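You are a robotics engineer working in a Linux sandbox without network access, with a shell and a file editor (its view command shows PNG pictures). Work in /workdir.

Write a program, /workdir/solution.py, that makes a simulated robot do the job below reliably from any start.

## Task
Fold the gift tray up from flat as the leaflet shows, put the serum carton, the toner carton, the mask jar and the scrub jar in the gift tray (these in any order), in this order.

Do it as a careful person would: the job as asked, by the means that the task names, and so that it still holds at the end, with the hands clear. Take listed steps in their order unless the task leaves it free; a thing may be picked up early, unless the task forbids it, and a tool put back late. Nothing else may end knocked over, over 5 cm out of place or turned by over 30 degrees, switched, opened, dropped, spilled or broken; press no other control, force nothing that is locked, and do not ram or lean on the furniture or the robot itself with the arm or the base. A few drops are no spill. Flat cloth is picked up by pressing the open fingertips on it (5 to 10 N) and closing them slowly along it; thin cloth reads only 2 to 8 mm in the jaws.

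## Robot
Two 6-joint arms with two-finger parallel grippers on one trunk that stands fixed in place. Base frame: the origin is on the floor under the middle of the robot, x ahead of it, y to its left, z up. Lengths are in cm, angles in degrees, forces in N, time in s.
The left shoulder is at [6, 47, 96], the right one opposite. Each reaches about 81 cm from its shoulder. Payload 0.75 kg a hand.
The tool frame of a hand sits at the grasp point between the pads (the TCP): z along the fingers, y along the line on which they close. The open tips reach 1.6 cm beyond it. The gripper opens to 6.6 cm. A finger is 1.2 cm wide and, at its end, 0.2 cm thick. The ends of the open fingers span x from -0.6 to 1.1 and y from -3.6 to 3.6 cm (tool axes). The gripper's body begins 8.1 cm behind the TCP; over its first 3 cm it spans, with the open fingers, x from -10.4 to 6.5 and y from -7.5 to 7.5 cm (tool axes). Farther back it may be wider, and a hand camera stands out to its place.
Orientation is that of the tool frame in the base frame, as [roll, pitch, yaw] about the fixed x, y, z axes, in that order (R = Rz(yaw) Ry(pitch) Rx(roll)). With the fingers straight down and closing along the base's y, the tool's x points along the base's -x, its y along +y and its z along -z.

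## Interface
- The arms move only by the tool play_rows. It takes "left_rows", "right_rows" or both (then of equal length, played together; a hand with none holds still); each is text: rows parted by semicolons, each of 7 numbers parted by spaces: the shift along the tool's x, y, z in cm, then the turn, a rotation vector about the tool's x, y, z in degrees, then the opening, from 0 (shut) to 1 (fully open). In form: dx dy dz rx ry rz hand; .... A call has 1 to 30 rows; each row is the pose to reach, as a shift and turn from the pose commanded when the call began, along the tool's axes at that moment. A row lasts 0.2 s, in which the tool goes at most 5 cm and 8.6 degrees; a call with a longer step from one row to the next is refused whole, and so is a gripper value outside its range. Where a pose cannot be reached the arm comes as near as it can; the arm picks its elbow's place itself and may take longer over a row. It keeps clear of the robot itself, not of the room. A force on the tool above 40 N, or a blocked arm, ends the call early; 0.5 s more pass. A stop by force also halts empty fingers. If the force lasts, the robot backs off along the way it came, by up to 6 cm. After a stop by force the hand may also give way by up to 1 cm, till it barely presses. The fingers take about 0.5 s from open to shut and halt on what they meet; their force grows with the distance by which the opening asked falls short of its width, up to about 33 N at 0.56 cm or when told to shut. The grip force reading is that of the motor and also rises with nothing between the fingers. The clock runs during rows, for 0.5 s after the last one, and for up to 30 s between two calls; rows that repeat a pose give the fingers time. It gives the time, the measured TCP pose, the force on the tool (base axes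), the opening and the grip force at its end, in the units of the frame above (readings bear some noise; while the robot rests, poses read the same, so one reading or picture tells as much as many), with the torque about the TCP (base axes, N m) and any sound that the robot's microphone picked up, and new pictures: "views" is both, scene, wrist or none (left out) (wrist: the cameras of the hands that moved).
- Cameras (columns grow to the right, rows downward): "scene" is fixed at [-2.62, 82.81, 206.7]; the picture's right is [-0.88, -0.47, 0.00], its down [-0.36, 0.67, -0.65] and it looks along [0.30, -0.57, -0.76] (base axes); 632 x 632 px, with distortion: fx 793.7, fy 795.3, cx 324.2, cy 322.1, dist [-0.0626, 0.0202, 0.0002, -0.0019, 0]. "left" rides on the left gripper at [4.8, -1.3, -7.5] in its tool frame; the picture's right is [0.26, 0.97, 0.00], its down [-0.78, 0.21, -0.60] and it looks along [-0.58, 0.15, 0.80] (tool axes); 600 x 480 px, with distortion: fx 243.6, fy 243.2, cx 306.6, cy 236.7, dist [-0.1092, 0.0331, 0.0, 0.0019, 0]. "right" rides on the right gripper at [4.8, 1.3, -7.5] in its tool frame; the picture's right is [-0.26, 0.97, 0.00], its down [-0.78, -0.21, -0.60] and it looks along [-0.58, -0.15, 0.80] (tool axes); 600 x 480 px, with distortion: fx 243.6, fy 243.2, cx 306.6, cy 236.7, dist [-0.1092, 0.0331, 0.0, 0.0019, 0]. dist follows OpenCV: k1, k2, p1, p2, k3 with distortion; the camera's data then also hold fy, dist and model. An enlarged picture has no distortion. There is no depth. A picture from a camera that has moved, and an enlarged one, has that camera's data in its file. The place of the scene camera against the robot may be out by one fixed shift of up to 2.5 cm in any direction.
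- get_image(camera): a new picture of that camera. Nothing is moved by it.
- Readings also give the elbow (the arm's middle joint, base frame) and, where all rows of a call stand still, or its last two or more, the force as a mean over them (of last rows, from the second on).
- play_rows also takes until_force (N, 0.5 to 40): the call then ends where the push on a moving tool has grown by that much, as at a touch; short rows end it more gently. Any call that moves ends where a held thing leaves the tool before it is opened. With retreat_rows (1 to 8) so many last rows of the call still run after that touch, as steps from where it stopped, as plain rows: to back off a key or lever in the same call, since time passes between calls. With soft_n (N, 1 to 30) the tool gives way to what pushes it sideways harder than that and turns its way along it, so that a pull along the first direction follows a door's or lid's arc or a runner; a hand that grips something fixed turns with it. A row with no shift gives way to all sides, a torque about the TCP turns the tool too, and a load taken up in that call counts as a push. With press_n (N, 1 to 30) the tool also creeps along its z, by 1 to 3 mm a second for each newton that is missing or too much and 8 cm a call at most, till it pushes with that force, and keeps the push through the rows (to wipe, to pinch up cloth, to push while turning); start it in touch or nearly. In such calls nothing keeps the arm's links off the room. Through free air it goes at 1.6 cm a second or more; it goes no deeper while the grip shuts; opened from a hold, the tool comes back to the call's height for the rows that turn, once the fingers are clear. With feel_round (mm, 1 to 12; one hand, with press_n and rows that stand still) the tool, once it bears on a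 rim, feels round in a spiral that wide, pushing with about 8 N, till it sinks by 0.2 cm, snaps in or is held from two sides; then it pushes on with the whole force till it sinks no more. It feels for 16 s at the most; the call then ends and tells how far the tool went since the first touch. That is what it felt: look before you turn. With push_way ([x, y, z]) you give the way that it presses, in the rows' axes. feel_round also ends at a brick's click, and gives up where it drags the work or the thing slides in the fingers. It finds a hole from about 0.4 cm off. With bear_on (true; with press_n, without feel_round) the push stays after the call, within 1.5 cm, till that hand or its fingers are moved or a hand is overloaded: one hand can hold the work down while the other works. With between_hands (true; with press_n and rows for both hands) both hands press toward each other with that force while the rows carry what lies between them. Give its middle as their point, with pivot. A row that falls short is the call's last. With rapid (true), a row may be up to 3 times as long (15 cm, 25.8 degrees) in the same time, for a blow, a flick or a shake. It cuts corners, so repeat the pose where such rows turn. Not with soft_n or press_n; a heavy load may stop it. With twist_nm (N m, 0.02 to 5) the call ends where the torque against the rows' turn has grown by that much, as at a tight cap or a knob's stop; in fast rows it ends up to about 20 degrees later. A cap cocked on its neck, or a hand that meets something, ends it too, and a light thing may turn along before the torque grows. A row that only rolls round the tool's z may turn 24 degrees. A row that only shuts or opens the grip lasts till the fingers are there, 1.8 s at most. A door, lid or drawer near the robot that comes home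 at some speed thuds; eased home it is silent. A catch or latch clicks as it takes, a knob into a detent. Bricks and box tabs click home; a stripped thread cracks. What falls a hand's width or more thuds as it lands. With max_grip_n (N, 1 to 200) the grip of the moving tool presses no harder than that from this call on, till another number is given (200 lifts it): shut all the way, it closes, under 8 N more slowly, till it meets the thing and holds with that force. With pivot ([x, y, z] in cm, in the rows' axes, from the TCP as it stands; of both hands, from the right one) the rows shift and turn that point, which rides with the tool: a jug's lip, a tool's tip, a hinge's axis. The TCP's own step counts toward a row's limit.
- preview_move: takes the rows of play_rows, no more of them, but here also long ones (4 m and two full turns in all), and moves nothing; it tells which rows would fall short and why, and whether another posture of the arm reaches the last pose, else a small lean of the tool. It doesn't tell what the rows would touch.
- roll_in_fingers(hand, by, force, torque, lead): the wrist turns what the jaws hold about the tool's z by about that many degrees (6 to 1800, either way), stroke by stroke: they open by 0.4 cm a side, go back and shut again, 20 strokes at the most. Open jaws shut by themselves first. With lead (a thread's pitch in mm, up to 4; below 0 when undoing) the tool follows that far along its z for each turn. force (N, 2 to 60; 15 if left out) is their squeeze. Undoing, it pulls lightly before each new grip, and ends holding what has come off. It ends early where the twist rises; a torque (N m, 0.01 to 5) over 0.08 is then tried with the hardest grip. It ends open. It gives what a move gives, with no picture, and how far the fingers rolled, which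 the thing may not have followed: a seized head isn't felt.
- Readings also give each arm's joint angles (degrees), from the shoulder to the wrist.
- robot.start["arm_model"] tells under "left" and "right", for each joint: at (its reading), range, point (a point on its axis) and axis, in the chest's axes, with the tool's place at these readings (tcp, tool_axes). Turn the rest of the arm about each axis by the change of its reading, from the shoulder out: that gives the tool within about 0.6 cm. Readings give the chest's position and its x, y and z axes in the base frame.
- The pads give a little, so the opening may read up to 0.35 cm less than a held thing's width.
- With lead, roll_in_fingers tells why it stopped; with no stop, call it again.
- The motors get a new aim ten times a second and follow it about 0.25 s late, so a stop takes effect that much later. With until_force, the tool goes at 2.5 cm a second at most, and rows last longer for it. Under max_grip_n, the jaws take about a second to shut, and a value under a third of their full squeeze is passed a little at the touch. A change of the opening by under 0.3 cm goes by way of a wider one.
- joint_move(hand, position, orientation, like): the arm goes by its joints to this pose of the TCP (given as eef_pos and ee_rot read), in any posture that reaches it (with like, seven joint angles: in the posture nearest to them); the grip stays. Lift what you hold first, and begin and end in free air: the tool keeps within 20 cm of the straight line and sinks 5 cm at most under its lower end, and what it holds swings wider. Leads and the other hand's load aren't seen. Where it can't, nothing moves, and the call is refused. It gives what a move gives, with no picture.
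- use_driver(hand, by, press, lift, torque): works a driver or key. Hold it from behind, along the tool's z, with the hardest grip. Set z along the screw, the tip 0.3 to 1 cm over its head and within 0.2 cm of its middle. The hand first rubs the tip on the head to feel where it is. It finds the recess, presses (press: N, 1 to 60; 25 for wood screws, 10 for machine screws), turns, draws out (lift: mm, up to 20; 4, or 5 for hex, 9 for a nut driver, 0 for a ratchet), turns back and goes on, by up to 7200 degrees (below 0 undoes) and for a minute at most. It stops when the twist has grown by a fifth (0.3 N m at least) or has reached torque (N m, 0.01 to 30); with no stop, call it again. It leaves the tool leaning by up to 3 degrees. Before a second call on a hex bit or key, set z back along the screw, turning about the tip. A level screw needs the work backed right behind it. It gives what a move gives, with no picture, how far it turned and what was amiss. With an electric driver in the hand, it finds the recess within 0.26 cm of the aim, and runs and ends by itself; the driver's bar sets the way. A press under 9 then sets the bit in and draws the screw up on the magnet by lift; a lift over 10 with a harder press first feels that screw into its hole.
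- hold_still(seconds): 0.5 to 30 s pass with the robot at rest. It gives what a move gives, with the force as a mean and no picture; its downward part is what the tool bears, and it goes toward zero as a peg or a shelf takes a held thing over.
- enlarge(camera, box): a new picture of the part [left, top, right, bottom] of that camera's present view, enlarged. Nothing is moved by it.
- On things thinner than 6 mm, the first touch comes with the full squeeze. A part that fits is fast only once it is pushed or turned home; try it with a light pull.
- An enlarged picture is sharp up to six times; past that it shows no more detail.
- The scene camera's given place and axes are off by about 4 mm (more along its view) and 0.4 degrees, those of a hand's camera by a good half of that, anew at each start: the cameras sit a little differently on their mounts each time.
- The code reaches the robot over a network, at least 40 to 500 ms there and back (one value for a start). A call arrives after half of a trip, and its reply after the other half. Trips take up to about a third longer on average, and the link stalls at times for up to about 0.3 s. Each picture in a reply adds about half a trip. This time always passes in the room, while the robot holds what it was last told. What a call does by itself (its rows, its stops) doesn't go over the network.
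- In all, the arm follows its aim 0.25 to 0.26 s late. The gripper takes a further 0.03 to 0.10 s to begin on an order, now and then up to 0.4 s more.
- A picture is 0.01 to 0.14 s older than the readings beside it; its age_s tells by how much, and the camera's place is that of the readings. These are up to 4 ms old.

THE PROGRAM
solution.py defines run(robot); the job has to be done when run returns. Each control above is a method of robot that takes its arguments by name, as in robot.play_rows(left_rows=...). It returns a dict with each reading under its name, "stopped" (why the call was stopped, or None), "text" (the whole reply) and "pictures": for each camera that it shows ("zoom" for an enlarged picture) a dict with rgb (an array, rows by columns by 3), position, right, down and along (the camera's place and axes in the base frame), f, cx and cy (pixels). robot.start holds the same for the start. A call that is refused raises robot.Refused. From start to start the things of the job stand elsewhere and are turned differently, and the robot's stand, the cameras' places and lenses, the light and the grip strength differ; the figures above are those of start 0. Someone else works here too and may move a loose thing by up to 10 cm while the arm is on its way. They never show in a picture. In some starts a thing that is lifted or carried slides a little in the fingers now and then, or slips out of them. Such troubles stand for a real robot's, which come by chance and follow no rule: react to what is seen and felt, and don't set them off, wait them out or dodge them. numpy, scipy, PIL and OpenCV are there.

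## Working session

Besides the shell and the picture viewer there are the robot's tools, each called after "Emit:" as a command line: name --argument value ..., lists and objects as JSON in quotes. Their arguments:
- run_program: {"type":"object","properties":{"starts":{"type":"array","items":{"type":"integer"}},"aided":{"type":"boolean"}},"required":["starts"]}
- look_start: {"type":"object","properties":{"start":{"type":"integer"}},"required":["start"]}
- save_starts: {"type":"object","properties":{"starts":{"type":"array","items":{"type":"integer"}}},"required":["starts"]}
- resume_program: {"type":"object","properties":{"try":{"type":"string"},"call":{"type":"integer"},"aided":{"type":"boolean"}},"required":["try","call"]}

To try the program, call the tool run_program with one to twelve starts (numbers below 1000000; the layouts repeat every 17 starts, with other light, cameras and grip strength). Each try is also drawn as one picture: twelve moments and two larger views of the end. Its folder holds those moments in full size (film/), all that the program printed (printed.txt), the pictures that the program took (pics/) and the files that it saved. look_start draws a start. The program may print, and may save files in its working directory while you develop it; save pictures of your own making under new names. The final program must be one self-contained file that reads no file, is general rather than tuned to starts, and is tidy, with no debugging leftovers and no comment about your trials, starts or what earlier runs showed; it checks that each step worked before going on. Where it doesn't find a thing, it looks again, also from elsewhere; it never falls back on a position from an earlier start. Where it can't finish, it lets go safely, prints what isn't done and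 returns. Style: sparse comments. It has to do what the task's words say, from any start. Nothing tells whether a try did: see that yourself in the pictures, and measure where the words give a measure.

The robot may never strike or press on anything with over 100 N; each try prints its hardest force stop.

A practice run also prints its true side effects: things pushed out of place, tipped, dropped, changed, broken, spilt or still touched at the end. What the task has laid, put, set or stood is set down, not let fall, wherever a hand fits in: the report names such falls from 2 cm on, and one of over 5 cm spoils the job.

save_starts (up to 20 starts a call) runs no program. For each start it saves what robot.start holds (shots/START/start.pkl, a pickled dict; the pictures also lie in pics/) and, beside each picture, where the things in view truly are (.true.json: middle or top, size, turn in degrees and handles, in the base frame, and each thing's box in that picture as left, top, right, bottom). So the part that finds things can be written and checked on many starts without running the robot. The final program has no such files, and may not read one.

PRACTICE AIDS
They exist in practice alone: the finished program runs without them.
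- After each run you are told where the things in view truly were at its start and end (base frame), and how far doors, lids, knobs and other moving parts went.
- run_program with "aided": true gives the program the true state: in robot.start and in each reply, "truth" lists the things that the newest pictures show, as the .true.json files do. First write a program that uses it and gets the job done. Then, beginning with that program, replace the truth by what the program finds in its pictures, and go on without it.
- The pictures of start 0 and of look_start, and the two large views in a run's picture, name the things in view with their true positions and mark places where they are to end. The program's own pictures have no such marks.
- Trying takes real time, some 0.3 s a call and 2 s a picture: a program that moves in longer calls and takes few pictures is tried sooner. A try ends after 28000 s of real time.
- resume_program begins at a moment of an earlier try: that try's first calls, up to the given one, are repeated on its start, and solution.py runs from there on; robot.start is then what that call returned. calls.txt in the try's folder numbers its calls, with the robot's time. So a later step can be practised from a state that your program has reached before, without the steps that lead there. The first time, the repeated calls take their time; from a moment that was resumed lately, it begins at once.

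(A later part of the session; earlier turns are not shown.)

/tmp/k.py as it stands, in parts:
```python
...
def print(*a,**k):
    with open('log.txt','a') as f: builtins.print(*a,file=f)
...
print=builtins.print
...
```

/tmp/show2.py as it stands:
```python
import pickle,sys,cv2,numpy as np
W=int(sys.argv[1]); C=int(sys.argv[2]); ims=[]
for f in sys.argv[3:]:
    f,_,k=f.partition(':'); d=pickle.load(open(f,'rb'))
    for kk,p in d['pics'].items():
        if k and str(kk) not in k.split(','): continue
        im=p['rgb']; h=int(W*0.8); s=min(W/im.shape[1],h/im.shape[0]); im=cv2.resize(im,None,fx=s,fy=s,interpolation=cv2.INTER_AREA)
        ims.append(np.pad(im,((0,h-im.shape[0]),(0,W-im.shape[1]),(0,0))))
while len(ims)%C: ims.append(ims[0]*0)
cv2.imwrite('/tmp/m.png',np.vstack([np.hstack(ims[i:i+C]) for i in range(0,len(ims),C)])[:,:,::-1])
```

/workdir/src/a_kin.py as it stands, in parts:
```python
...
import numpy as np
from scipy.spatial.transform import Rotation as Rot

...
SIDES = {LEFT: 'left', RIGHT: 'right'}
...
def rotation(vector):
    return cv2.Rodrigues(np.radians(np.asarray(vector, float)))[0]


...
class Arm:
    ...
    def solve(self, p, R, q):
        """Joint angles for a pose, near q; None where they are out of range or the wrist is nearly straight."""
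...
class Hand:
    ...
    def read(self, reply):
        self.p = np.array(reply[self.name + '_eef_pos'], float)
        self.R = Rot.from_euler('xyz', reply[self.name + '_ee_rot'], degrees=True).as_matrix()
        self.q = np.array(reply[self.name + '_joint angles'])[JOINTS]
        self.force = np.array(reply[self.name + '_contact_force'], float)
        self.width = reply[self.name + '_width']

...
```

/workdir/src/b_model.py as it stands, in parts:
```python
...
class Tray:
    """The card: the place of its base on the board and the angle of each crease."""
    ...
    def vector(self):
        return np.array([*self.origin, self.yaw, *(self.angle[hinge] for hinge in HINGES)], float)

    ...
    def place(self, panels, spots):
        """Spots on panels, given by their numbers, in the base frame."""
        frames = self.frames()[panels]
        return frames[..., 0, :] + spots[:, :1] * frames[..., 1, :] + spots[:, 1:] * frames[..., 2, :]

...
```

```bash
cd /workdir; python3 - <<'E'
import pickle,numpy as np
d=pickle.load(open('runs/063_start10/g00.pkl','rb'))
print(d.keys())
for k,p in d['pics'].items():
    print(k,{a:(b.shape if a=='rgb' else b) for a,b in p.items()})
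print(d['hands'])
for k,t in d['truth'].items(): print(k,t)
s=pickle.load(open('shots/0/start.pkl','rb'))
print(s.keys())
for k,p in s['pictures'].items():
    print(k,{a:(b.shape if a=='rgb' else b) for a,b in p.items()})
print(s['text'][:3000])
E
```

```text
dict_keys(['pics', 'hands', 'truth', 'call'])
scene {'position': array([-29.84, -69.06, 222.88]), 'right': array([ 0.6818, -0.7316,  0.    ]), 'down': array([-0.58  , -0.5405, -0.6095]), 'along': array([ 0.4459,  0.4155, -0.7928]), 'f': 1856.5, 'cx': 366.6, 'cy': 211.5, 'age_s': 0.088, 'rgb': (632, 632, 3)}
1 {'position': array([ 38.82,  25.43, 103.11]), 'right': array([ 0.9719,  0.2312, -0.0454]), 'down': array([ 0.1926, -0.669 ,  0.7179]), 'along': array([ 0.1356, -0.7064, -0.6947]), 'f': 243.6, 'cx': 306.6, 'cy': 236.7, 'fy': 243.2, 'dist': array([-0.1092,  0.0331,  0.    ,  0.0019,  0.    ]), 'model': 'radial', 'age_s': 0.023, 'rgb': (480, 600, 3)}
-1 {'position': array([ 38.19, -20.65, 103.11]), 'right': array([-0.9632,  0.2652,  0.0425]), 'down': array([0.2135, 0.6598, 0.7204]), 'along': array([ 0.163 ,  0.7031, -0.6922]), 'f': 243.6, 'cx': 306.6, 'cy': 236.7, 'fy': 243.2, 'dist': array([-0.1092,  0.0331,  0.    ,  0.0019,  0.    ]), 'model': 'radial', 'age_s': 0.038, 'rgb': (480, 600, 3)}
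{1: (array([40.03, 19.43, 96.5 ]), array([[ 0.02064302,  0.99976228, -0.00701844],
       [ 0.98548729, -0.0215303 , -0.1683783 ],
       [-0.16848938, -0.00344075, -0.98569746]]), 6.62), -1: (array([ 39.48, -14.66,  96.5 ]), array([[-1.37625696e-02, -9.99902524e-01,  2.35247910e-03],
       [-9.85607387e-01,  1.39621803e-02,  1.68472956e-01],
       [-1.68489380e-01,  1.11022302e-16, -9.85703469e-01]]), 6.58)}
gift tray {'name': 'gift tray', 'centre': [39.9, 2.4, 74.9], 'size': [25.1, 14.3, 0.3], 'yaw': -91.0, 'tilt': 0, 'foot_top_z': [74.8, 75.1]}
serum carton {'name': 'serum carton', 'centre': [32.2, 40.6, 76.3], 'size': [10.0, 3.5, 3.5], 'yaw': -22.0, 'tilt': 9, 'foot_top_z': [74.0, 78.5]}
gift tray inside {'name': 'gift tray inside', 'top': [40.3, 2.4, 75.1], 'size': [20.7, 11.6], 'yaw': -91.0}
toner carton {'name': 'toner carton', 'centre': [57.2, -19.3, 76.5], 'size': [10.0, 3.5, 3.5], 'yaw': 108.0, 'tilt': 0, 'foot_top_z': [74.8, 78.3]}
mask jar {'name': 'mask jar', 'centre': [49.6, 43.4, 76.0], 'size': [4.5, 4.5, 4.0], 'yaw': 176.0, 'tilt': 0, 'foot_top_z': [74.0, 78.0]}
scrub jar {'name': 'scrub jar', 'centre': [57.8, -2.9, 76.8], 'size': [4.5, 4.5, 4.0], 'yaw': -123.0, 'tilt': 0, 'foot_top_z': [74.8, 78.8]}
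gift tray right front ear {'name': 'gift tray right front ear', 'centre': [30.0, -12.8, 74.9], 'handles': [[30.4, -15.6, 74.9]], 'moves': 'turns', 'axis': [-1.0, 0.02, 0.0], 'pivot': [29.9, -9.7, 74.9], 'now': 0.0, 'shut_open': [90.0, 0.0]}
gift tray right outer wall {'name': 'gift tray right outer wall', 'centre': [39.6, -12.8, 74.9], 'moves': 'turns', 'axis': [-1.0, 0.02, 0.0], 'pivot': [39.7, -10.2, 74.9], 'now': 0.0, 'shut_open': [90.0, 0.0]}
gift tray right wall top {'name': 'gift tray right wall top', 'centre': [39.6, -15.7, 74.9], 'moves': 'turns', 'axis': [-1.0, 0.02, 0.0], 'pivot': [39.6, -15.3, 74.9], 'now': -0.0, 'shut_open': [90.0, 0.0]}
gift tray right inner wall {'name': 'gift tray right inner wall', 'centre': [39.5, -18.5, 74.9], 'handles': [[39.5, -20.2, 74.9]], 'moves': 'turns', 'axis': [-1.0, 0.02, 0.0], 'pivot': [39.6, -16.0, 74.9], 'now': -0.0, 'shut_open': [90.0, 0.0]}
gift tray left inner wall {'name': 'gift tray left inner wall', 'centre': [40.4, 23.2, 74.9], 'handles': [[40.4, 25.0, 74.9]], 'moves': 'turns', 'axis': [1.0, -0.02, 0.0], 'pivot': [40.3, 20.7, 74.9], 'now': -0.0, 'shut_open': [90.0, 0.0]}
gift tray left wall top {'name': 'gift tray left wall top', 'centre': [40.3, 20.4, 74.9], 'moves': 'turns', 'axis': [1.0, -0.02, 0.0], 'pivot': [40.3, 20.1, 74.9], 'now': -0.0, 'shut_open': [90.0, 0.0]}
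gift tray left front ear {'name': 'gift tray left front ear', 'centre': [30.7, 18.0, 74.9], 'handles': [[31.1, 20.8, 74.9]], 'moves': 'turns', 'axis': [1.0, -0.02, 0.0], 'pivot': [30.4, 14.8, 74.9], 'now': 0.0, 'shut_open': [90.0, 0.0]}
gift tray left outer wall {'name': 'gift tray left outer wall', 'centre': [40.3, 17.5, 74.9], 'moves': 'turns', 'axis': [1.0, -0.02, 0.0], 'pivot': [40.2, 15.0, 74.9], 'now': 0.0, 'shut_open': [90.0, 0.0]}
gift tray front wall {'name': 'gift tray front wall', 'centre': [30.2, 2.6, 74.9], 'moves': 'turns', 'axis': [0.02, 1.0, 0.0], 'pivot': [32.8, 2.5, 74.9], 'now': -0.0, 'shut_open': [90.0, 0.0]}
gift tray right back ear {'name': 'gift tray right back ear', 'centre': [49.2, -13.2, 74.9], 'handles': [[48.7, -16.0, 74.9]], 'moves': 'turns', 'axis': [-1.0, 0.02, 0.0], 'pivot': [49.5, -10.1, 74.9], 'now': 0.0, 'shut_open': [90.0, 0.0]}
gift tray left back ear {'name': 'gift tray left back ear', 'centre': [49.8, 17.6, 74.9], 'handles': [[49.5, 20.4, 74.9]], 'moves': 'turns', 'axis': [1.0, -0.02, 0.0], 'pivot': [50.0, 14.4, 74.9], 'now': 0.0, 'shut_open': [90.0, 0.0]}
dict_keys(['stopped', 'text', 'time', 'left_eef_pos', 'left_ee_rot', 'left_contact_force', 'left_torque', 'left_width', 'left_grasp_force', 'left_joint angles', 'left_elbow', 'right_eef_pos', 'right_ee_rot', 'right_contact_force', 'right_torque', 'right_width', 'right_grasp_force', 'right_joint angles', 'right_elbow', 'chest position', 'chest axes', 'pictures', 'arm_model'])
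scene {'position': array([ -2.62,  82.81, 206.7 ]), 'right': array([-0.8835, -0.4684,  0.    ]), 'down': array([-0.3567,  0.6728, -0.6481]), 'along': array([ 0.3036, -0.5726, -0.7615]), 'f': 793.7, 'cx': 324.2, 'cy': 322.1, 'fy': 795.3, 'dist': array([-0.0626,  0.0202,  0.0002, -0.0019,  0.    ]), 'model': 'radial', 'age_s': 0.06, 'rgb': (632, 632, 3)}
right {'position': array([ 28.37, -11.  , 109.84]), 'right': array([ 0.2533,  0.9671, -0.0215]), 'down': array([ 0.7843, -0.1923,  0.5899]), 'along': array([ 0.5664, -0.1664, -0.8072]), 'f': 243.6, 'cx': 306.6, 'cy': 236.7, 'fy': 243.2, 'dist': array([-0.1092,  0.0331,  0.    ,  0.0019,  0.    ]), 'model': 'radial', 'age_s': 0.039, 'rgb': (480, 600, 3)}
left {'position': array([ 26.86,  71.46, 111.52]), 'right': array([-0.2588,  0.9659, -0.0135]), 'down': array([0.7877, 0.2191, 0.5758]), 'along': array([ 0.5591,  0.1384, -0.8174]), 'f': 243.6, 'cx': 306.6, 'cy': 236.7, 'fy': 243.2, 'dist': array([-0.1092,  0.0331,  0.    ,  0.0019,  0.    ]), 'model': 'radial', 'age_s': 0.028, 'rgb': (480, 600, 3)}
time: 0.0
left_eef_pos: [31.56, 72.73, 103.97]
left_ee_rot: [-178.9, -1.2, -179.8]
left_contact_force: [0.0, -0.1, -0.2]
left_torque: [-0.02, -0.01, -0.03]
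left_width: 6.61
left_grasp_force: 0.1
left_joint angles: [-45.1, 1.8, 0.0, 91.7, -0.1, 88.1, -45.0]
left_elbow: [10.99, 51.54, 125.76]
right_eef_pos: [33.05, -12.33, 102.39]
right_ee_rot: [-179.0, -0.7, -179.8]
right_contact_force: [-0.4, 0.3, -0.1]
right_torque: [0.02, 0.02, 0.0]
right_width: 6.61
right_grasp_force: 0.2
right_joint angles: [52.1, 16.9, 0.0, 74.3, 0.0, 90.1, 51.8]
right_elbow: [14.93, -35.39, 123.02]
chest position: [0.01, 0.0, 95.99]
chest axes: [[1.0, 0.0, 0.0], [0.0, 1.0, 0.0], [0.0, 0.0, 1.0]]
```

```bash
cd /workdir; R=runs/063_start10; python3 /tmp/show2.py 520 3 $R/g00.pkl $R/g05.pkl $R/g07.pkl $R/g09.pkl; grep glance $R/log.txt | cut -c1-200
```

```text
glance 0  T39.9,2.4,-1
glance 1  T39.9,2.4,-1
glance 4  T39.9,2.4,-1
glance 5 bw=21 fw=44 T40.5,3.2,-1
glance 6 bw=21 fw=93 lfe=-42 rfe=-42 T40.6,3.2,0
glance 7 bw=93 fw=93 lbe=-43 lfe=-42 rbe=-43 rfe=-42 T40.4,3.2,0
glance 8 bw=93 fw=83 lbe=-43 lfe=-38 rbe=-42 rfe=88 T40.2,3.6,2
glance 9 bw=83 fw=83 lbe=-38 lfe=-39 rbe=89 rfe=88 T40.6,3.6,1
glance 10 bw=83 fw=82 lbe=-38 lfe=92 rbe=88 rfe=83 T40.6,3.4,0
glance 11 bw=83 fw=82 lbe=90 lfe=92 rbe=88 rfe=83 T40.7,3.5,2
glance 12 bw=83 fw=84 lbe=90 lfe=92 rbe=87 rfe=86 row=21 T40.9,3.1,1
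glance 13 bw=91 fw=90 lbe=90 lfe=92 rbe=90 rfe=90 riw=11 row=49 rwt=45 T40.8,3.3,0
glance 14 bw=91 fw=90 lbe=89 lfe=92 rbe=90 rfe=90 riw=99 row=90 rwt=80 T40.7,3.3,0
glance 15 bw=91 fw=90 lbe=89 lfe=92 rbe=90 rfe=90 riw=87 row=89 rwt=92 T40.7,3.3,0
glance 16 bw=91 fw=91 lbe=88 lfe=88 low=21 rbe=90 rfe=90 riw=87 row=90 rwt=92 T39.4,3.5,-4
glance 17 bw=92 fw=92 lbe=88 lfe=91 low=86 lwt=51 rbe=90 rfe=90 riw=87 row=90 rwt=92 T39.3,3.4,-3
glance 18 bw=92 fw=92 lbe=90 lfe=90 liw=97 low=90 lwt=82 rbe=90 rfe=90 riw=88 row=90 rwt=92 T39.2,3.5,-3
glance 19 bw=92 fw=92 lbe=90 lfe=90 liw=86 low=90 lwt=93 rbe=90 rfe=90 riw=88 row=90 rwt=92 T39.2,3.5,-3
glance 24 bw=92 fw=92 lbe=90 lfe=90 liw=86 low=90 lwt=93 rbe=90 rfe=90 riw=88 row=90 rwt=92 T39.2,3.2,-4
```

View /tmp/m.png

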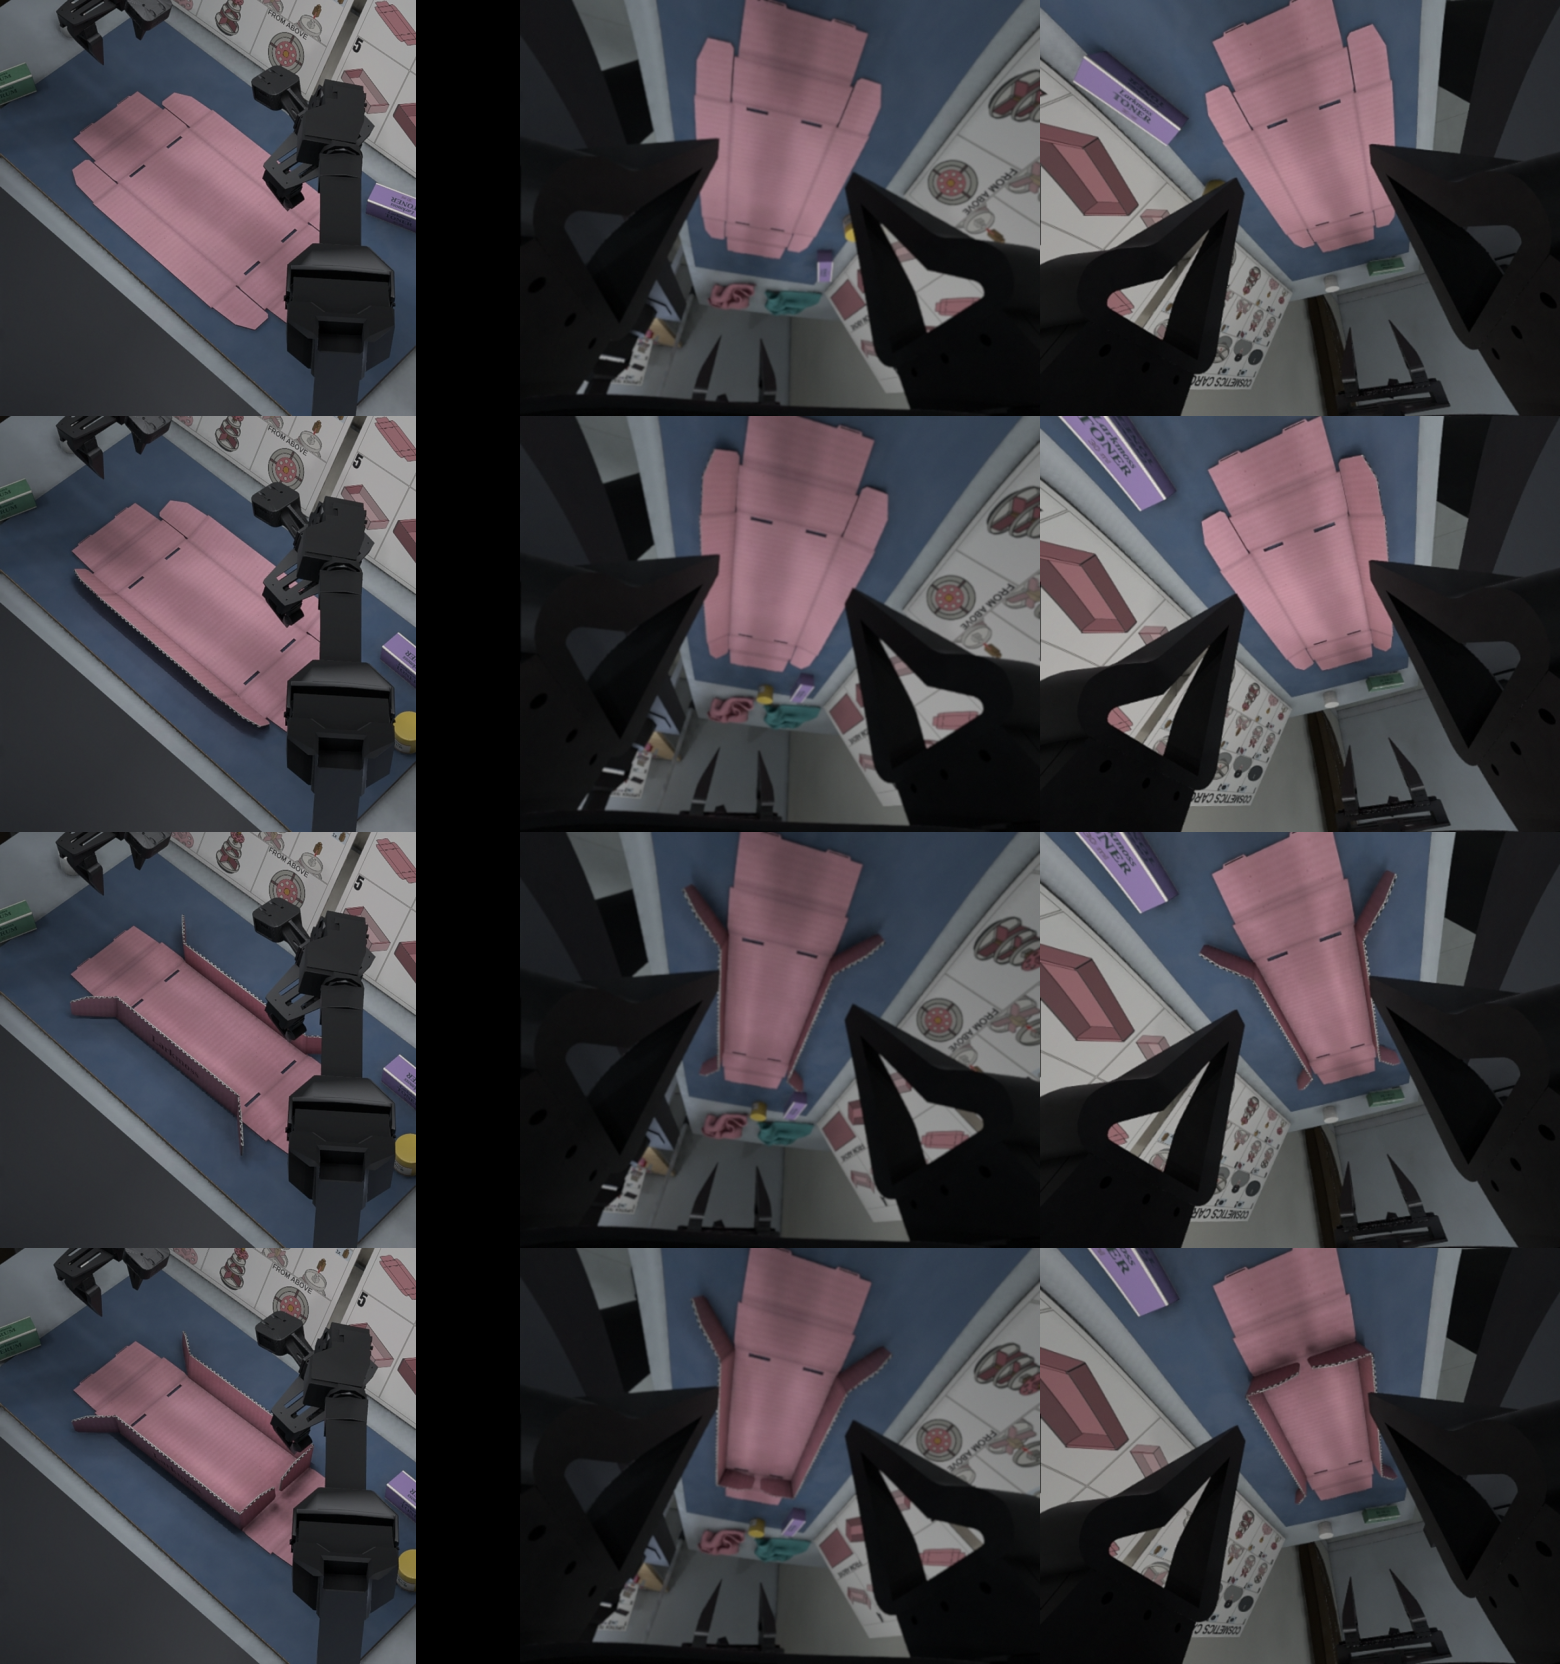

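```bash
cd /workdir; R=runs/063_start10; python3 /tmp/show2.py 480 4 $R/g12.pkl:-1,scene $R/g13.pkl $R/g14.pkl:-1,scene $R/g17.pkl $R/g19.pkl:1,-1 $R/g01.pkl:1,-1 $R/i02.pkl $R/i03.pkl $R/i20.pkl $R/i21.pkl
```

```text
(no output)
```

View /tmp/m.png

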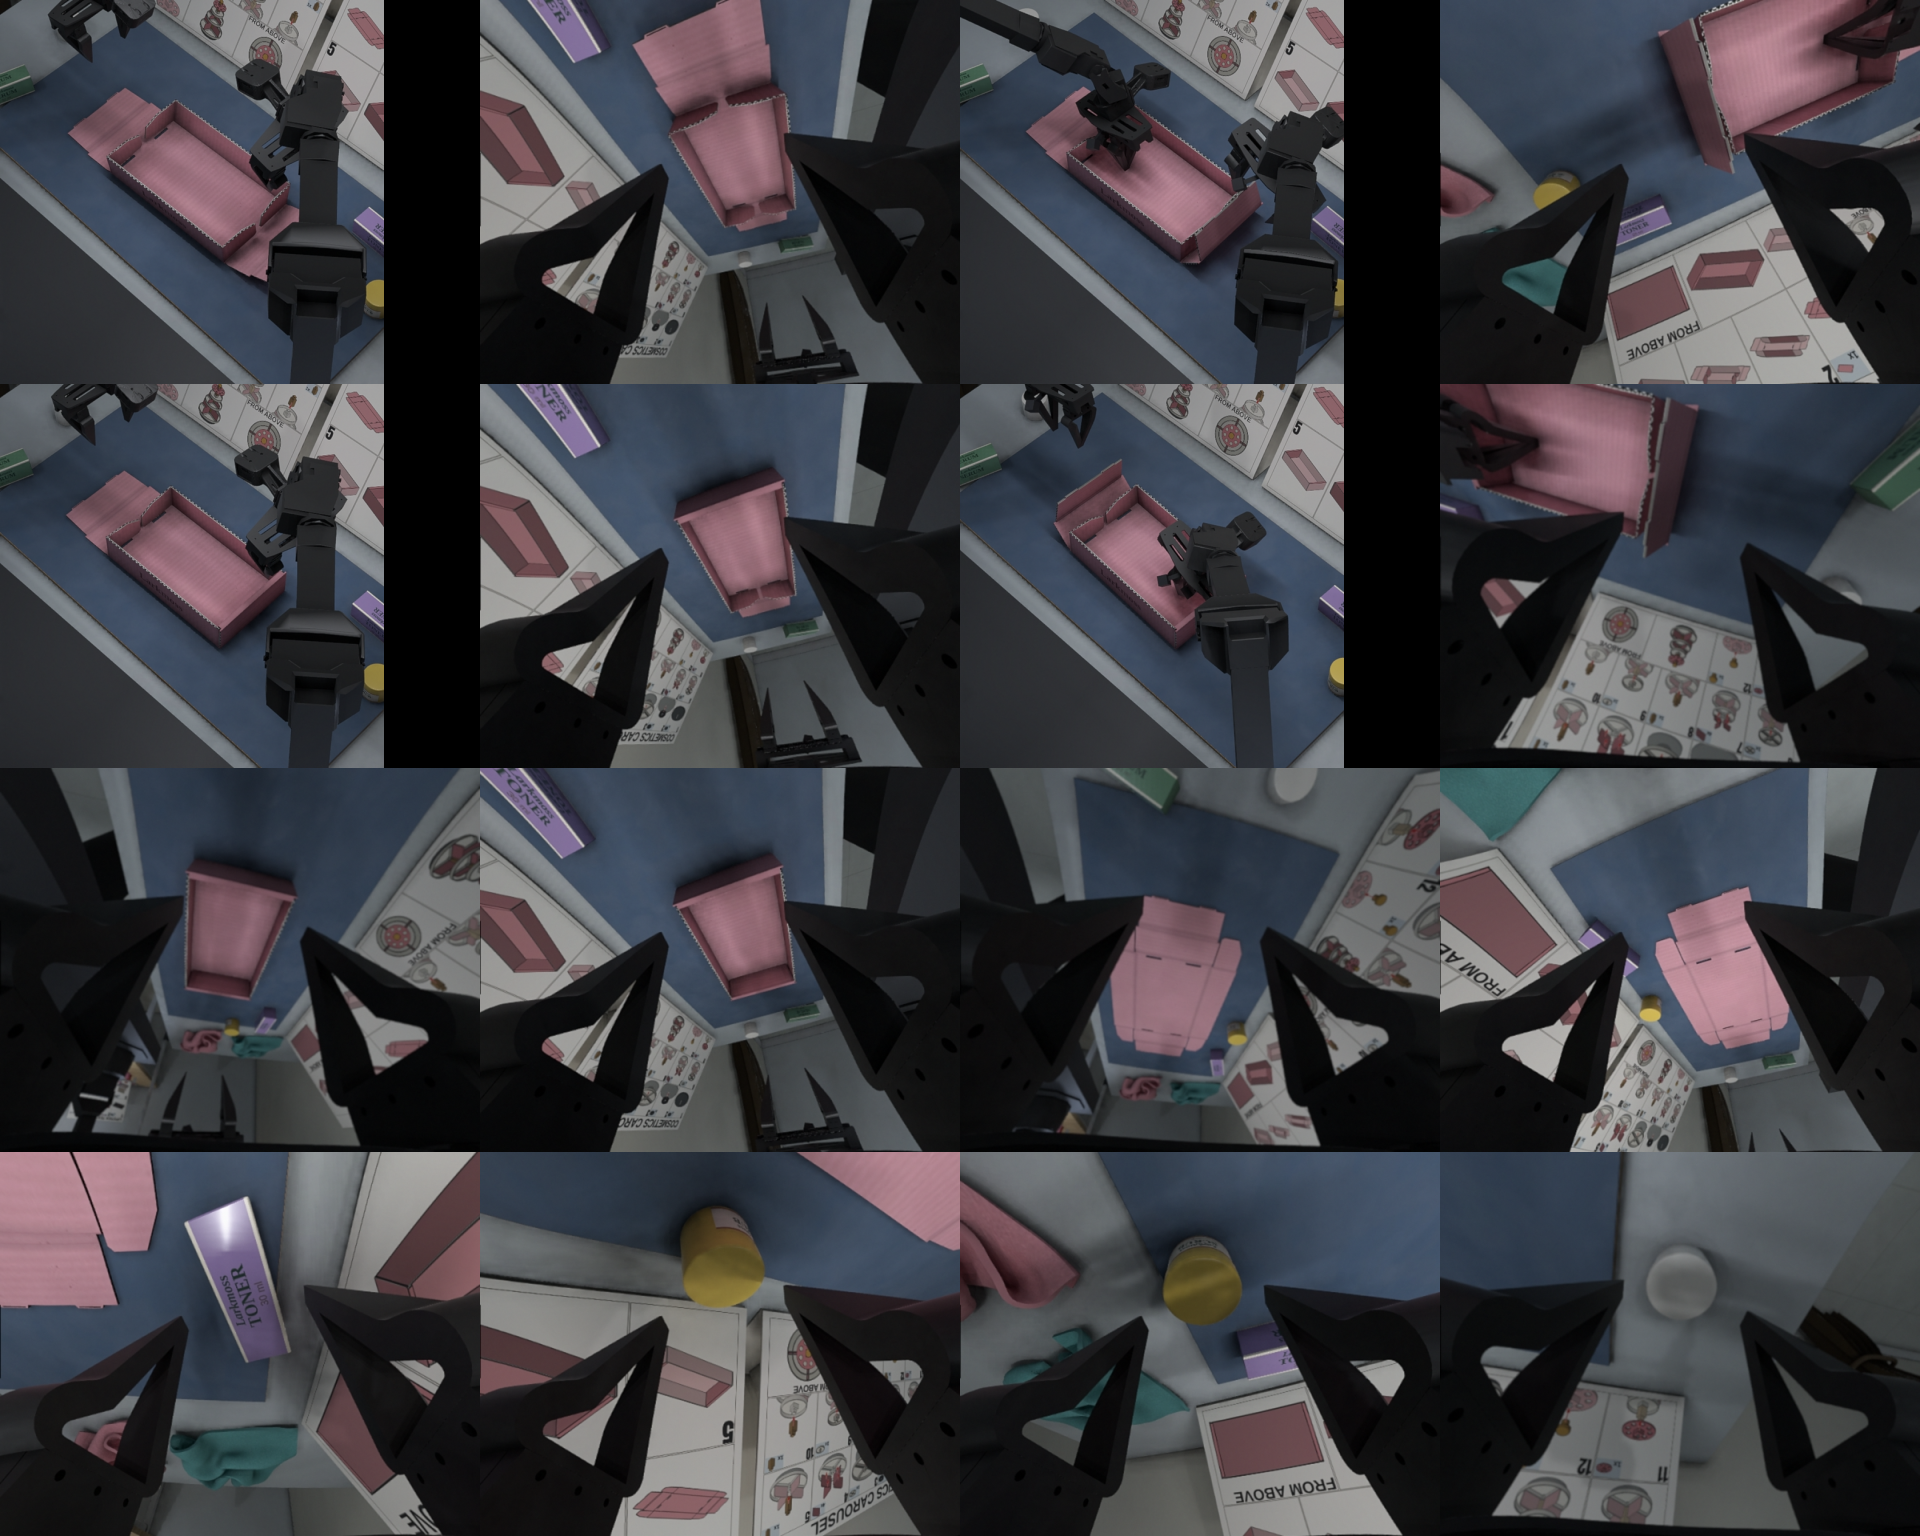

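```bash
cd /workdir; sed -i 's/^from scipy.spatial.transform import Rotation as Rot/from scipy.spatial import cKDTree\nfrom scipy.spatial.transform import Rotation as Rot/' src/a_kin.py
cat > src/e_see.py <<'E'

# ---------------------------------------------------------------- seeing

PINK = np.array([0.48, -0.12])  # log R/G and log B/G, beside those of the blue board


def tints(rgb):
    image = cv2.GaussianBlur(rgb.astype(np.float32), (0, 0), 1) + 4
    return np.log(image[..., ::2] / image[..., 1:2]), image.mean(axis=2)


def board_colour(rgb):
    """The tint and brightness of the board, found as the partner of the card's tint."""
    tint, light = tints(rgb)
    lit = light > 30
    counts = cv2.GaussianBlur(np.histogram2d(*tint[lit].T, bins=80, range=[(-0.8, 0.8)] * 2)[0], (0, 0), 1.5)
    pairs = counts[:56, 6:] * counts[24:, :-6]
    guess = 0.02 * np.add(np.unravel_index(pairs.argmax(), pairs.shape), (0, 6)) - 0.79
    board = lit & (np.linalg.norm(tint - guess, axis=2) < 0.1)
    return np.median(tint[board], axis=0), np.median(light[board])


def pick(image, pixels, outside=0):
    x, y = np.moveaxis(np.round(np.clip(pixels, -9, 9999)).astype(int), -1, 0)
    inside = (x >= 0) & (y >= 0) & (x < image.shape[1]) & (y < image.shape[0])
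    return np.where(inside, image[y * inside, x * inside], outside)


def border(mask, beside, count=350):
    """Pixels on the border between a mask and what lies beside it, with their outward normals."""
    soft = cv2.GaussianBlur(mask.astype(np.float32), (0, 0), 2)
    y, x = np.nonzero(mask & ~cv2.erode(mask.astype(np.uint8), np.ones((3, 3))).astype(bool))
    normals = -np.c_[cv2.Sobel(soft, -1, 1, 0)[y, x], cv2.Sobel(soft, -1, 0, 1)[y, x]]
    normals /= np.linalg.norm(normals, axis=1, keepdims=True) + 1e-6
    pixels = np.c_[x, y] + 0.4 * normals
    good = np.nonzero(pick(beside, pixels + 4 * normals, False) & pick(beside, pixels + 6 * normals, False))[0]
    good = good[::len(good) // count + 1]
    return pixels[good], normals[good]


class View:
    """A picture and its camera. The camera's error is a turn about the pivot and a shift; slack is how unsure it is."""

    def __init__(self, picture, board, pivot, error, slack):
        self.position, self.pivot = np.array(picture['position']), pivot
        self.axes = np.array([picture['right'], picture['down'], picture['along']])
        self.f = np.array([picture['f'], picture.get('fy', picture['f'])])
        self.middle = np.array([picture['cx'], picture['cy']])
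        self.dist = np.array(picture.get('dist', np.zeros(5)))
        self.error, self.slack = np.array(error, float), np.repeat(slack, 3)
        tint, light = tints(picture['rgb'])
        self.tint, self.light = tint - board[0], light / board[1]
        pink, aside = np.moveaxis(self.tint @ np.array([PINK, PINK[::-1] * [-1, 1]]).T / (PINK @ PINK), -1, 0)
        self.card = (pink > 0.68) & (abs(aside) < 0.32) & (self.light > 0.42)
        self.clear = ((pink < 0.2) & (self.light > 0.42)) | ((pink < 0.55) & (self.light > 0.95))

    def pose(self, error=None):
        error = self.error if error is None else error
        Q = rotation(error[:3])
        return self.pivot + Q @ (self.position - self.pivot) + error[3:], self.axes @ Q.T

    def project(self, points, error=None):
        position, axes = self.pose(error)
        x, y, z = np.moveaxis((points - position) @ axes.T, -1, 0)
        x, y = x / np.maximum(z, 1), y / np.maximum(z, 1)
        k1, k2, p1, p2 = self.dist[:4]
        r = x * x + y * y
        k = 1 + k1 * r + k2 * r * r + 2 * (p1 * y + p2 * x)
        return self.middle + self.f * np.stack([x * k + p2 * r, y * k + p1 * r], axis=-1)

    def paint(self, polygons):
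        mask = np.zeros(self.light.shape, np.uint8)
        for polygon in polygons:
            cv2.fillPoly(mask, [np.round(np.clip(polygon, -3000, 3000) * 4).astype(np.int32)], 1, shift=2)
        return mask.astype(bool)


def rim_spots():
    """Spots round the rim of every panel: their panels' numbers and their places on them."""
    rims = []
    for shape in SHAPES:
        edges = zip(shape, np.roll(shape, -1, axis=0))
        rims.append(np.vstack([np.linspace(a, b, int(np.linalg.norm(b - a) / 0.5) + 1, endpoint=False) for a, b in edges]))
    return np.concatenate([[number] * len(rim) for number, rim in enumerate(rims)]), np.vstack(rims)


RIM_PANELS, RIM_SPOTS = rim_spots()
RIM_RINGS = [np.nonzero(RIM_PANELS == number)[0] for number in range(len(SHAPES))]


def outline(view, points):
    """Of the rim's points, those on the card's outline in a view: their numbers, pixels and outward normals."""
    pixels = view.project(points)
    normals = np.zeros_like(pixels)
    for ring in RIM_RINGS:
        along = np.roll(pixels[ring], -1, axis=0) - pixels[ring]
        across = along[:, ::-1] * [1, -1]
        normals[ring] = across * np.sign((across * pixels[ring]).sum()) / (np.linalg.norm(along, axis=1, keepdims=True) + 1e-6)
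    covered = view.paint(pixels[ring] for ring in RIM_RINGS)
    free = np.nonzero(~pick(covered, pixels + 2.5 * normals, True))[0]
    return free, pixels[free], normals[free]


def fit_tray(views, guess, spread, blur=14):
    """Bends and shifts the tray, and corrects the cameras, until its outline lies on the card's in all views."""
    def rim(vector):
        return Tray.of(vector).place(RIM_PANELS, RIM_SPOTS)

    size = len(spread)
    prior = np.concatenate([guess.vector()] + [view.error for view in views])
    slack = np.concatenate([spread] + [view.slack for view in views])
    state, borders = prior.copy(), [border(view.card, view.clear) for view in views]
    for blur in np.geomspace(blur, 2, 12):
        points = rim(state[:size])
        nudged = [rim(state[:size] + step) for step in 0.05 * np.eye(size)]
        H, g = np.diag(slack ** -2.0), (prior - state) / slack ** 2
        for at, view, (seen, seen_normals) in zip(range(size, len(state), 6), views, borders):
            numbers, pixels, normals = outline(view, points)
            if len(numbers) == 0 or len(seen) == 0:
                continue
            distance, nearest = cKDTree(np.c_[pixels, 2 * blur * normals]).query(np.c_[seen, 2 * blur * seen_normals])
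            numbers, pixels, normals = numbers[nearest], pixels[nearest], normals[nearest]
            moved = [view.project(other[numbers]) for other in nudged]
            moved += [view.project(points[numbers], view.error + step) for step in 0.05 * np.eye(6)]
            J = np.zeros((len(seen), len(state)))
            J[:, [*range(size), *range(at, at + 6)]] = ((np.array(moved) - pixels) * normals).sum(axis=2).T / 0.05
            miss = ((seen - pixels) * normals).sum(axis=1)
            weight = (distance < 3 * blur + 3) / (1 + (miss / blur) ** 2) ** 2 / (4 + blur) ** 2
            H, g = H + J.T * weight @ J, g + J.T @ (weight * miss)
        state += np.linalg.solve(H, g)
        for view, error in zip(views, state[size:].reshape(-1, 6)):
            view.error = error.copy()
    return Tray.of(state[:size])


def misfit(views, tray):
    """The share of the card's area in the views that the tray's outline gets wrong."""
    points, wrong, total = tray.place(RIM_PANELS, RIM_SPOTS), 0, 1
    for view in views:
        pixels = view.project(points)
        model = view.paint(pixels[ring] for ring in RIM_RINGS)
        _, blobs = cv2.connectedComponents(view.card.astype(np.uint8))
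        card = view.card & np.isin(blobs, np.unique(blobs[model]))
        wrong += cv2.erode((model & view.clear | card & ~model).astype(np.uint8), np.ones((3, 3))).sum()
        total += (model & card).sum()
    return wrong / total
E
cat > dev/pt.py <<'E'
# perception test helpers
import pickle,glob,sys,time
exec(''.join(open(f'/workdir/src/{n}.py').read() for n in ('a_kin','b_model','e_see')))
np.set_printoptions(precision=1, suppress=True, linewidth=220)
KEYS={'front wall':('wall',-1),'back wall':('wall',1)}
for s,n in SIDES.items():
    KEYS.update({n+' front ear':('ear',s,-1),n+' back ear':('ear',s,1),n+' outer wall':('outer',s),n+' wall top':('top',s),n+' inner wall':('inner',s)})
def true_tray(tr):
    T=tr['gift tray']; t=Tray([*T['centre'][:2],74.8],T['yaw']+90)
    for n,k in KEYS.items(): t.angle[k]=tr.get('gift tray '+n,{}).get('now',0)
    return t
def load(f): return pickle.load(open(f,'rb'))
def draw(view,rgb,tray=None,cls=False):
    im=(255*(rgb/255)**0.7).astype(np.uint8)
    if cls:
        im=im//2; im[view.card]+=np.uint8([120,0,0]); im[view.clear]+=np.uint8([0,0,120])
        for p in border(view.card,view.clear)[0]: im[int(p[1]),int(p[0])]=255
    if tray is not None:
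        px=view.project(tray.place(RIM_PANELS,RIM_SPOTS))
        for r in RIM_RINGS: cv2.polylines(im,[np.round(np.clip(px[r],-3000,3000)).astype(np.int32)],True,(0,255,0),1)
    return im
def sheet(ims,W,C,out='/tmp/m.png'):
    L=[]
    for im in ims:
        h=int(W*.8); s=min(W/im.shape[1],h/im.shape[0]); im=cv2.resize(im,None,fx=s,fy=s,interpolation=cv2.INTER_AREA)
        L.append(np.pad(im,((0,h-im.shape[0]),(0,W-im.shape[1]),(0,0))))
    while len(L)%C: L.append(L[0]*0)
    cv2.imwrite(out,np.vstack([np.hstack(L[i:i+C]) for i in range(0,len(L),C)])[:,:,::-1])
RUNS=sorted(f[:-8] for f in glob.glob('/workdir/runs/0[56][369]*/g00.pkl'))
E
cat > /tmp/t1.py <<'E'
exec(open('/workdir/dev/pt.py').read())
ims=[]
for r in RUNS:
    d=load(r+'/g00.pkl'); T=true_tray(d['truth'])
    B={k:board_colour(p['rgb']) for k,p in d['pics'].items()}
    V=[View(p,B[k],d['hands'][k][0] if k!='scene' else p['position'],np.zeros(6),(0.4,1.5) if k=='scene' else (3,0.6)) for k,p in d['pics'].items()]
    t0=time.time()
    t=fit_tray(V,T,np.r_[.01,.01,.01,.01,[.1]*12],25)
    print(r[-12:],*[v.error for v in V],f'{misfit(V,t):.3f} {time.time()-t0:.2f}')
    if len(ims)<12: ims+=[draw(v,p['rgb'],t,True) for v,p in zip(V,d['pics'].values())]
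sheet(ims,500,3)
E
python3 /tmp/t1.py
```

```text
/056_start12 [-0.1  0.  -0.1  0.4 -1.1 -0.4] [-3.3 -0.5  3.4 -0.  -0.3 -0.1] [-1.1  0.4 -1.3  0.  -0.2 -0.1] 0.000 0.34
s/056_start2 [-0.1 -0.2 -0.2  1.5 -0.7 -0.6] [ 2.8 -2.6 -4.5  0.2  0.1 -0.2] [-1.7  0.4  1.1 -0.  -0.1 -0.3] 0.000 0.35
s/056_start7 [ 0.2  0.2 -0.2 -1.3  1.2 -0.4] [-1.4  0.2 -3.7  0.1 -0.7 -0.4] [ 0.   2.2 -0.9 -0.1 -0.2 -0.1] 0.007 0.38
s/056_start9 [-0.1 -0.  -0.2  1.2  0.2 -0.8] [ 2.7 -0.5 -0.   0.2  0.2 -0.6] [-0.8 -0.1 -1.  -0.   0.1 -0.4] 0.000 0.32
s/059_start0 [ 0.  -0.1 -0.3  0.9 -1.3 -0.6] [-3.7  0.4  0.3  0.  -0.1  0.2] [ 0.7 -0.2 -1.6  0.   0.1  0. ] 0.007 0.31
/059_start13 [-0.2  0.2  0.2 -0.9 -1.6 -0.9] [-1.5 -1.6 -2.5  0.  -0.3 -0.2] [ 1.3  0.1  0.7  0.1  0.3 -0. ] 0.005 0.33
s/059_start3 [-0.2  0.1  0.3  0.  -0.4 -1.1] [ 1.6  0.4  1.4  0.   0.  -0.3] [-1.1  0.2 -1.1  0.  -0.  -0.3] 0.002 0.31
s/059_start4 [-0.  -0.1  0.2  0.3 -1.4  0.4] [ 2.1 -2.4 -2.5  0.2 -0.5 -0.4] [-1.  -1.3 -3.8  0.2  0.3 -0.5] 0.000 0.32
s/059_start6 [-0.1 -0.1  0.2  1.6  1.1  0.2] [ 0.5  0.1  0.8  0.   0.1 -0.3] [-1.2 -3.5  3.   0.3  0.5 -0.4] 0.000 0.32
s/059_start9 [-0.1 -0.  -0.2  1.2  0.2 -0.8] [ 2.7 -0.5 -0.   0.2  0.2 -0.6] [-0.8 -0.1 -1.  -0.   0.1 -0.4] 0.000 0.39
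s/063_start0 [ 0.  -0.  -0.3  0.9 -1.3 -0.5] [-3.7  0.4  0.3 -0.  -0.1  0.2] [ 0.7 -0.1 -1.6  0.   0.1  0. ] 0.007 0.37
/063_start10 [-0.3  0.2  0.4  0.2 -0.1 -1.3] [ 1.3 -0.  -1.5  0.1  0.1 -0.2] [ 0.5  2.8 -3.8 -0.2 -0.3  0. ] 0.008 0.33
/063_start13 [-0.2  0.2  0.2 -1.  -1.6 -0.9] [-1.5 -1.6 -2.4  0.  -0.3 -0.1] [ 1.3  0.2  0.7  0.1  0.3 -0. ] 0.005 0.29
/063_start15 [ 0.1  0.1 -0.2 -0.5  0.6 -0.4] [-1.3  1.4 -1.3 -0.1 -0.  -0.2] [-2.5 -0.3  2.2  0.   0.3 -0.7] 0.016 0.30
s/063_start3 [-0.2  0.1  0.3  0.  -0.4 -1.1] [ 1.7  0.5  1.5  0.  -0.  -0.3] [-1.1  0.3 -1.2  0.  -0.  -0.3] 0.002 0.29
s/063_start4 [-0.  -0.1  0.2  0.3 -1.4  0.4] [ 2.1 -2.5 -2.5  0.2 -0.6 -0.4] [-0.9 -1.3 -3.8  0.3  0.3 -0.5] 0.000 0.29
```

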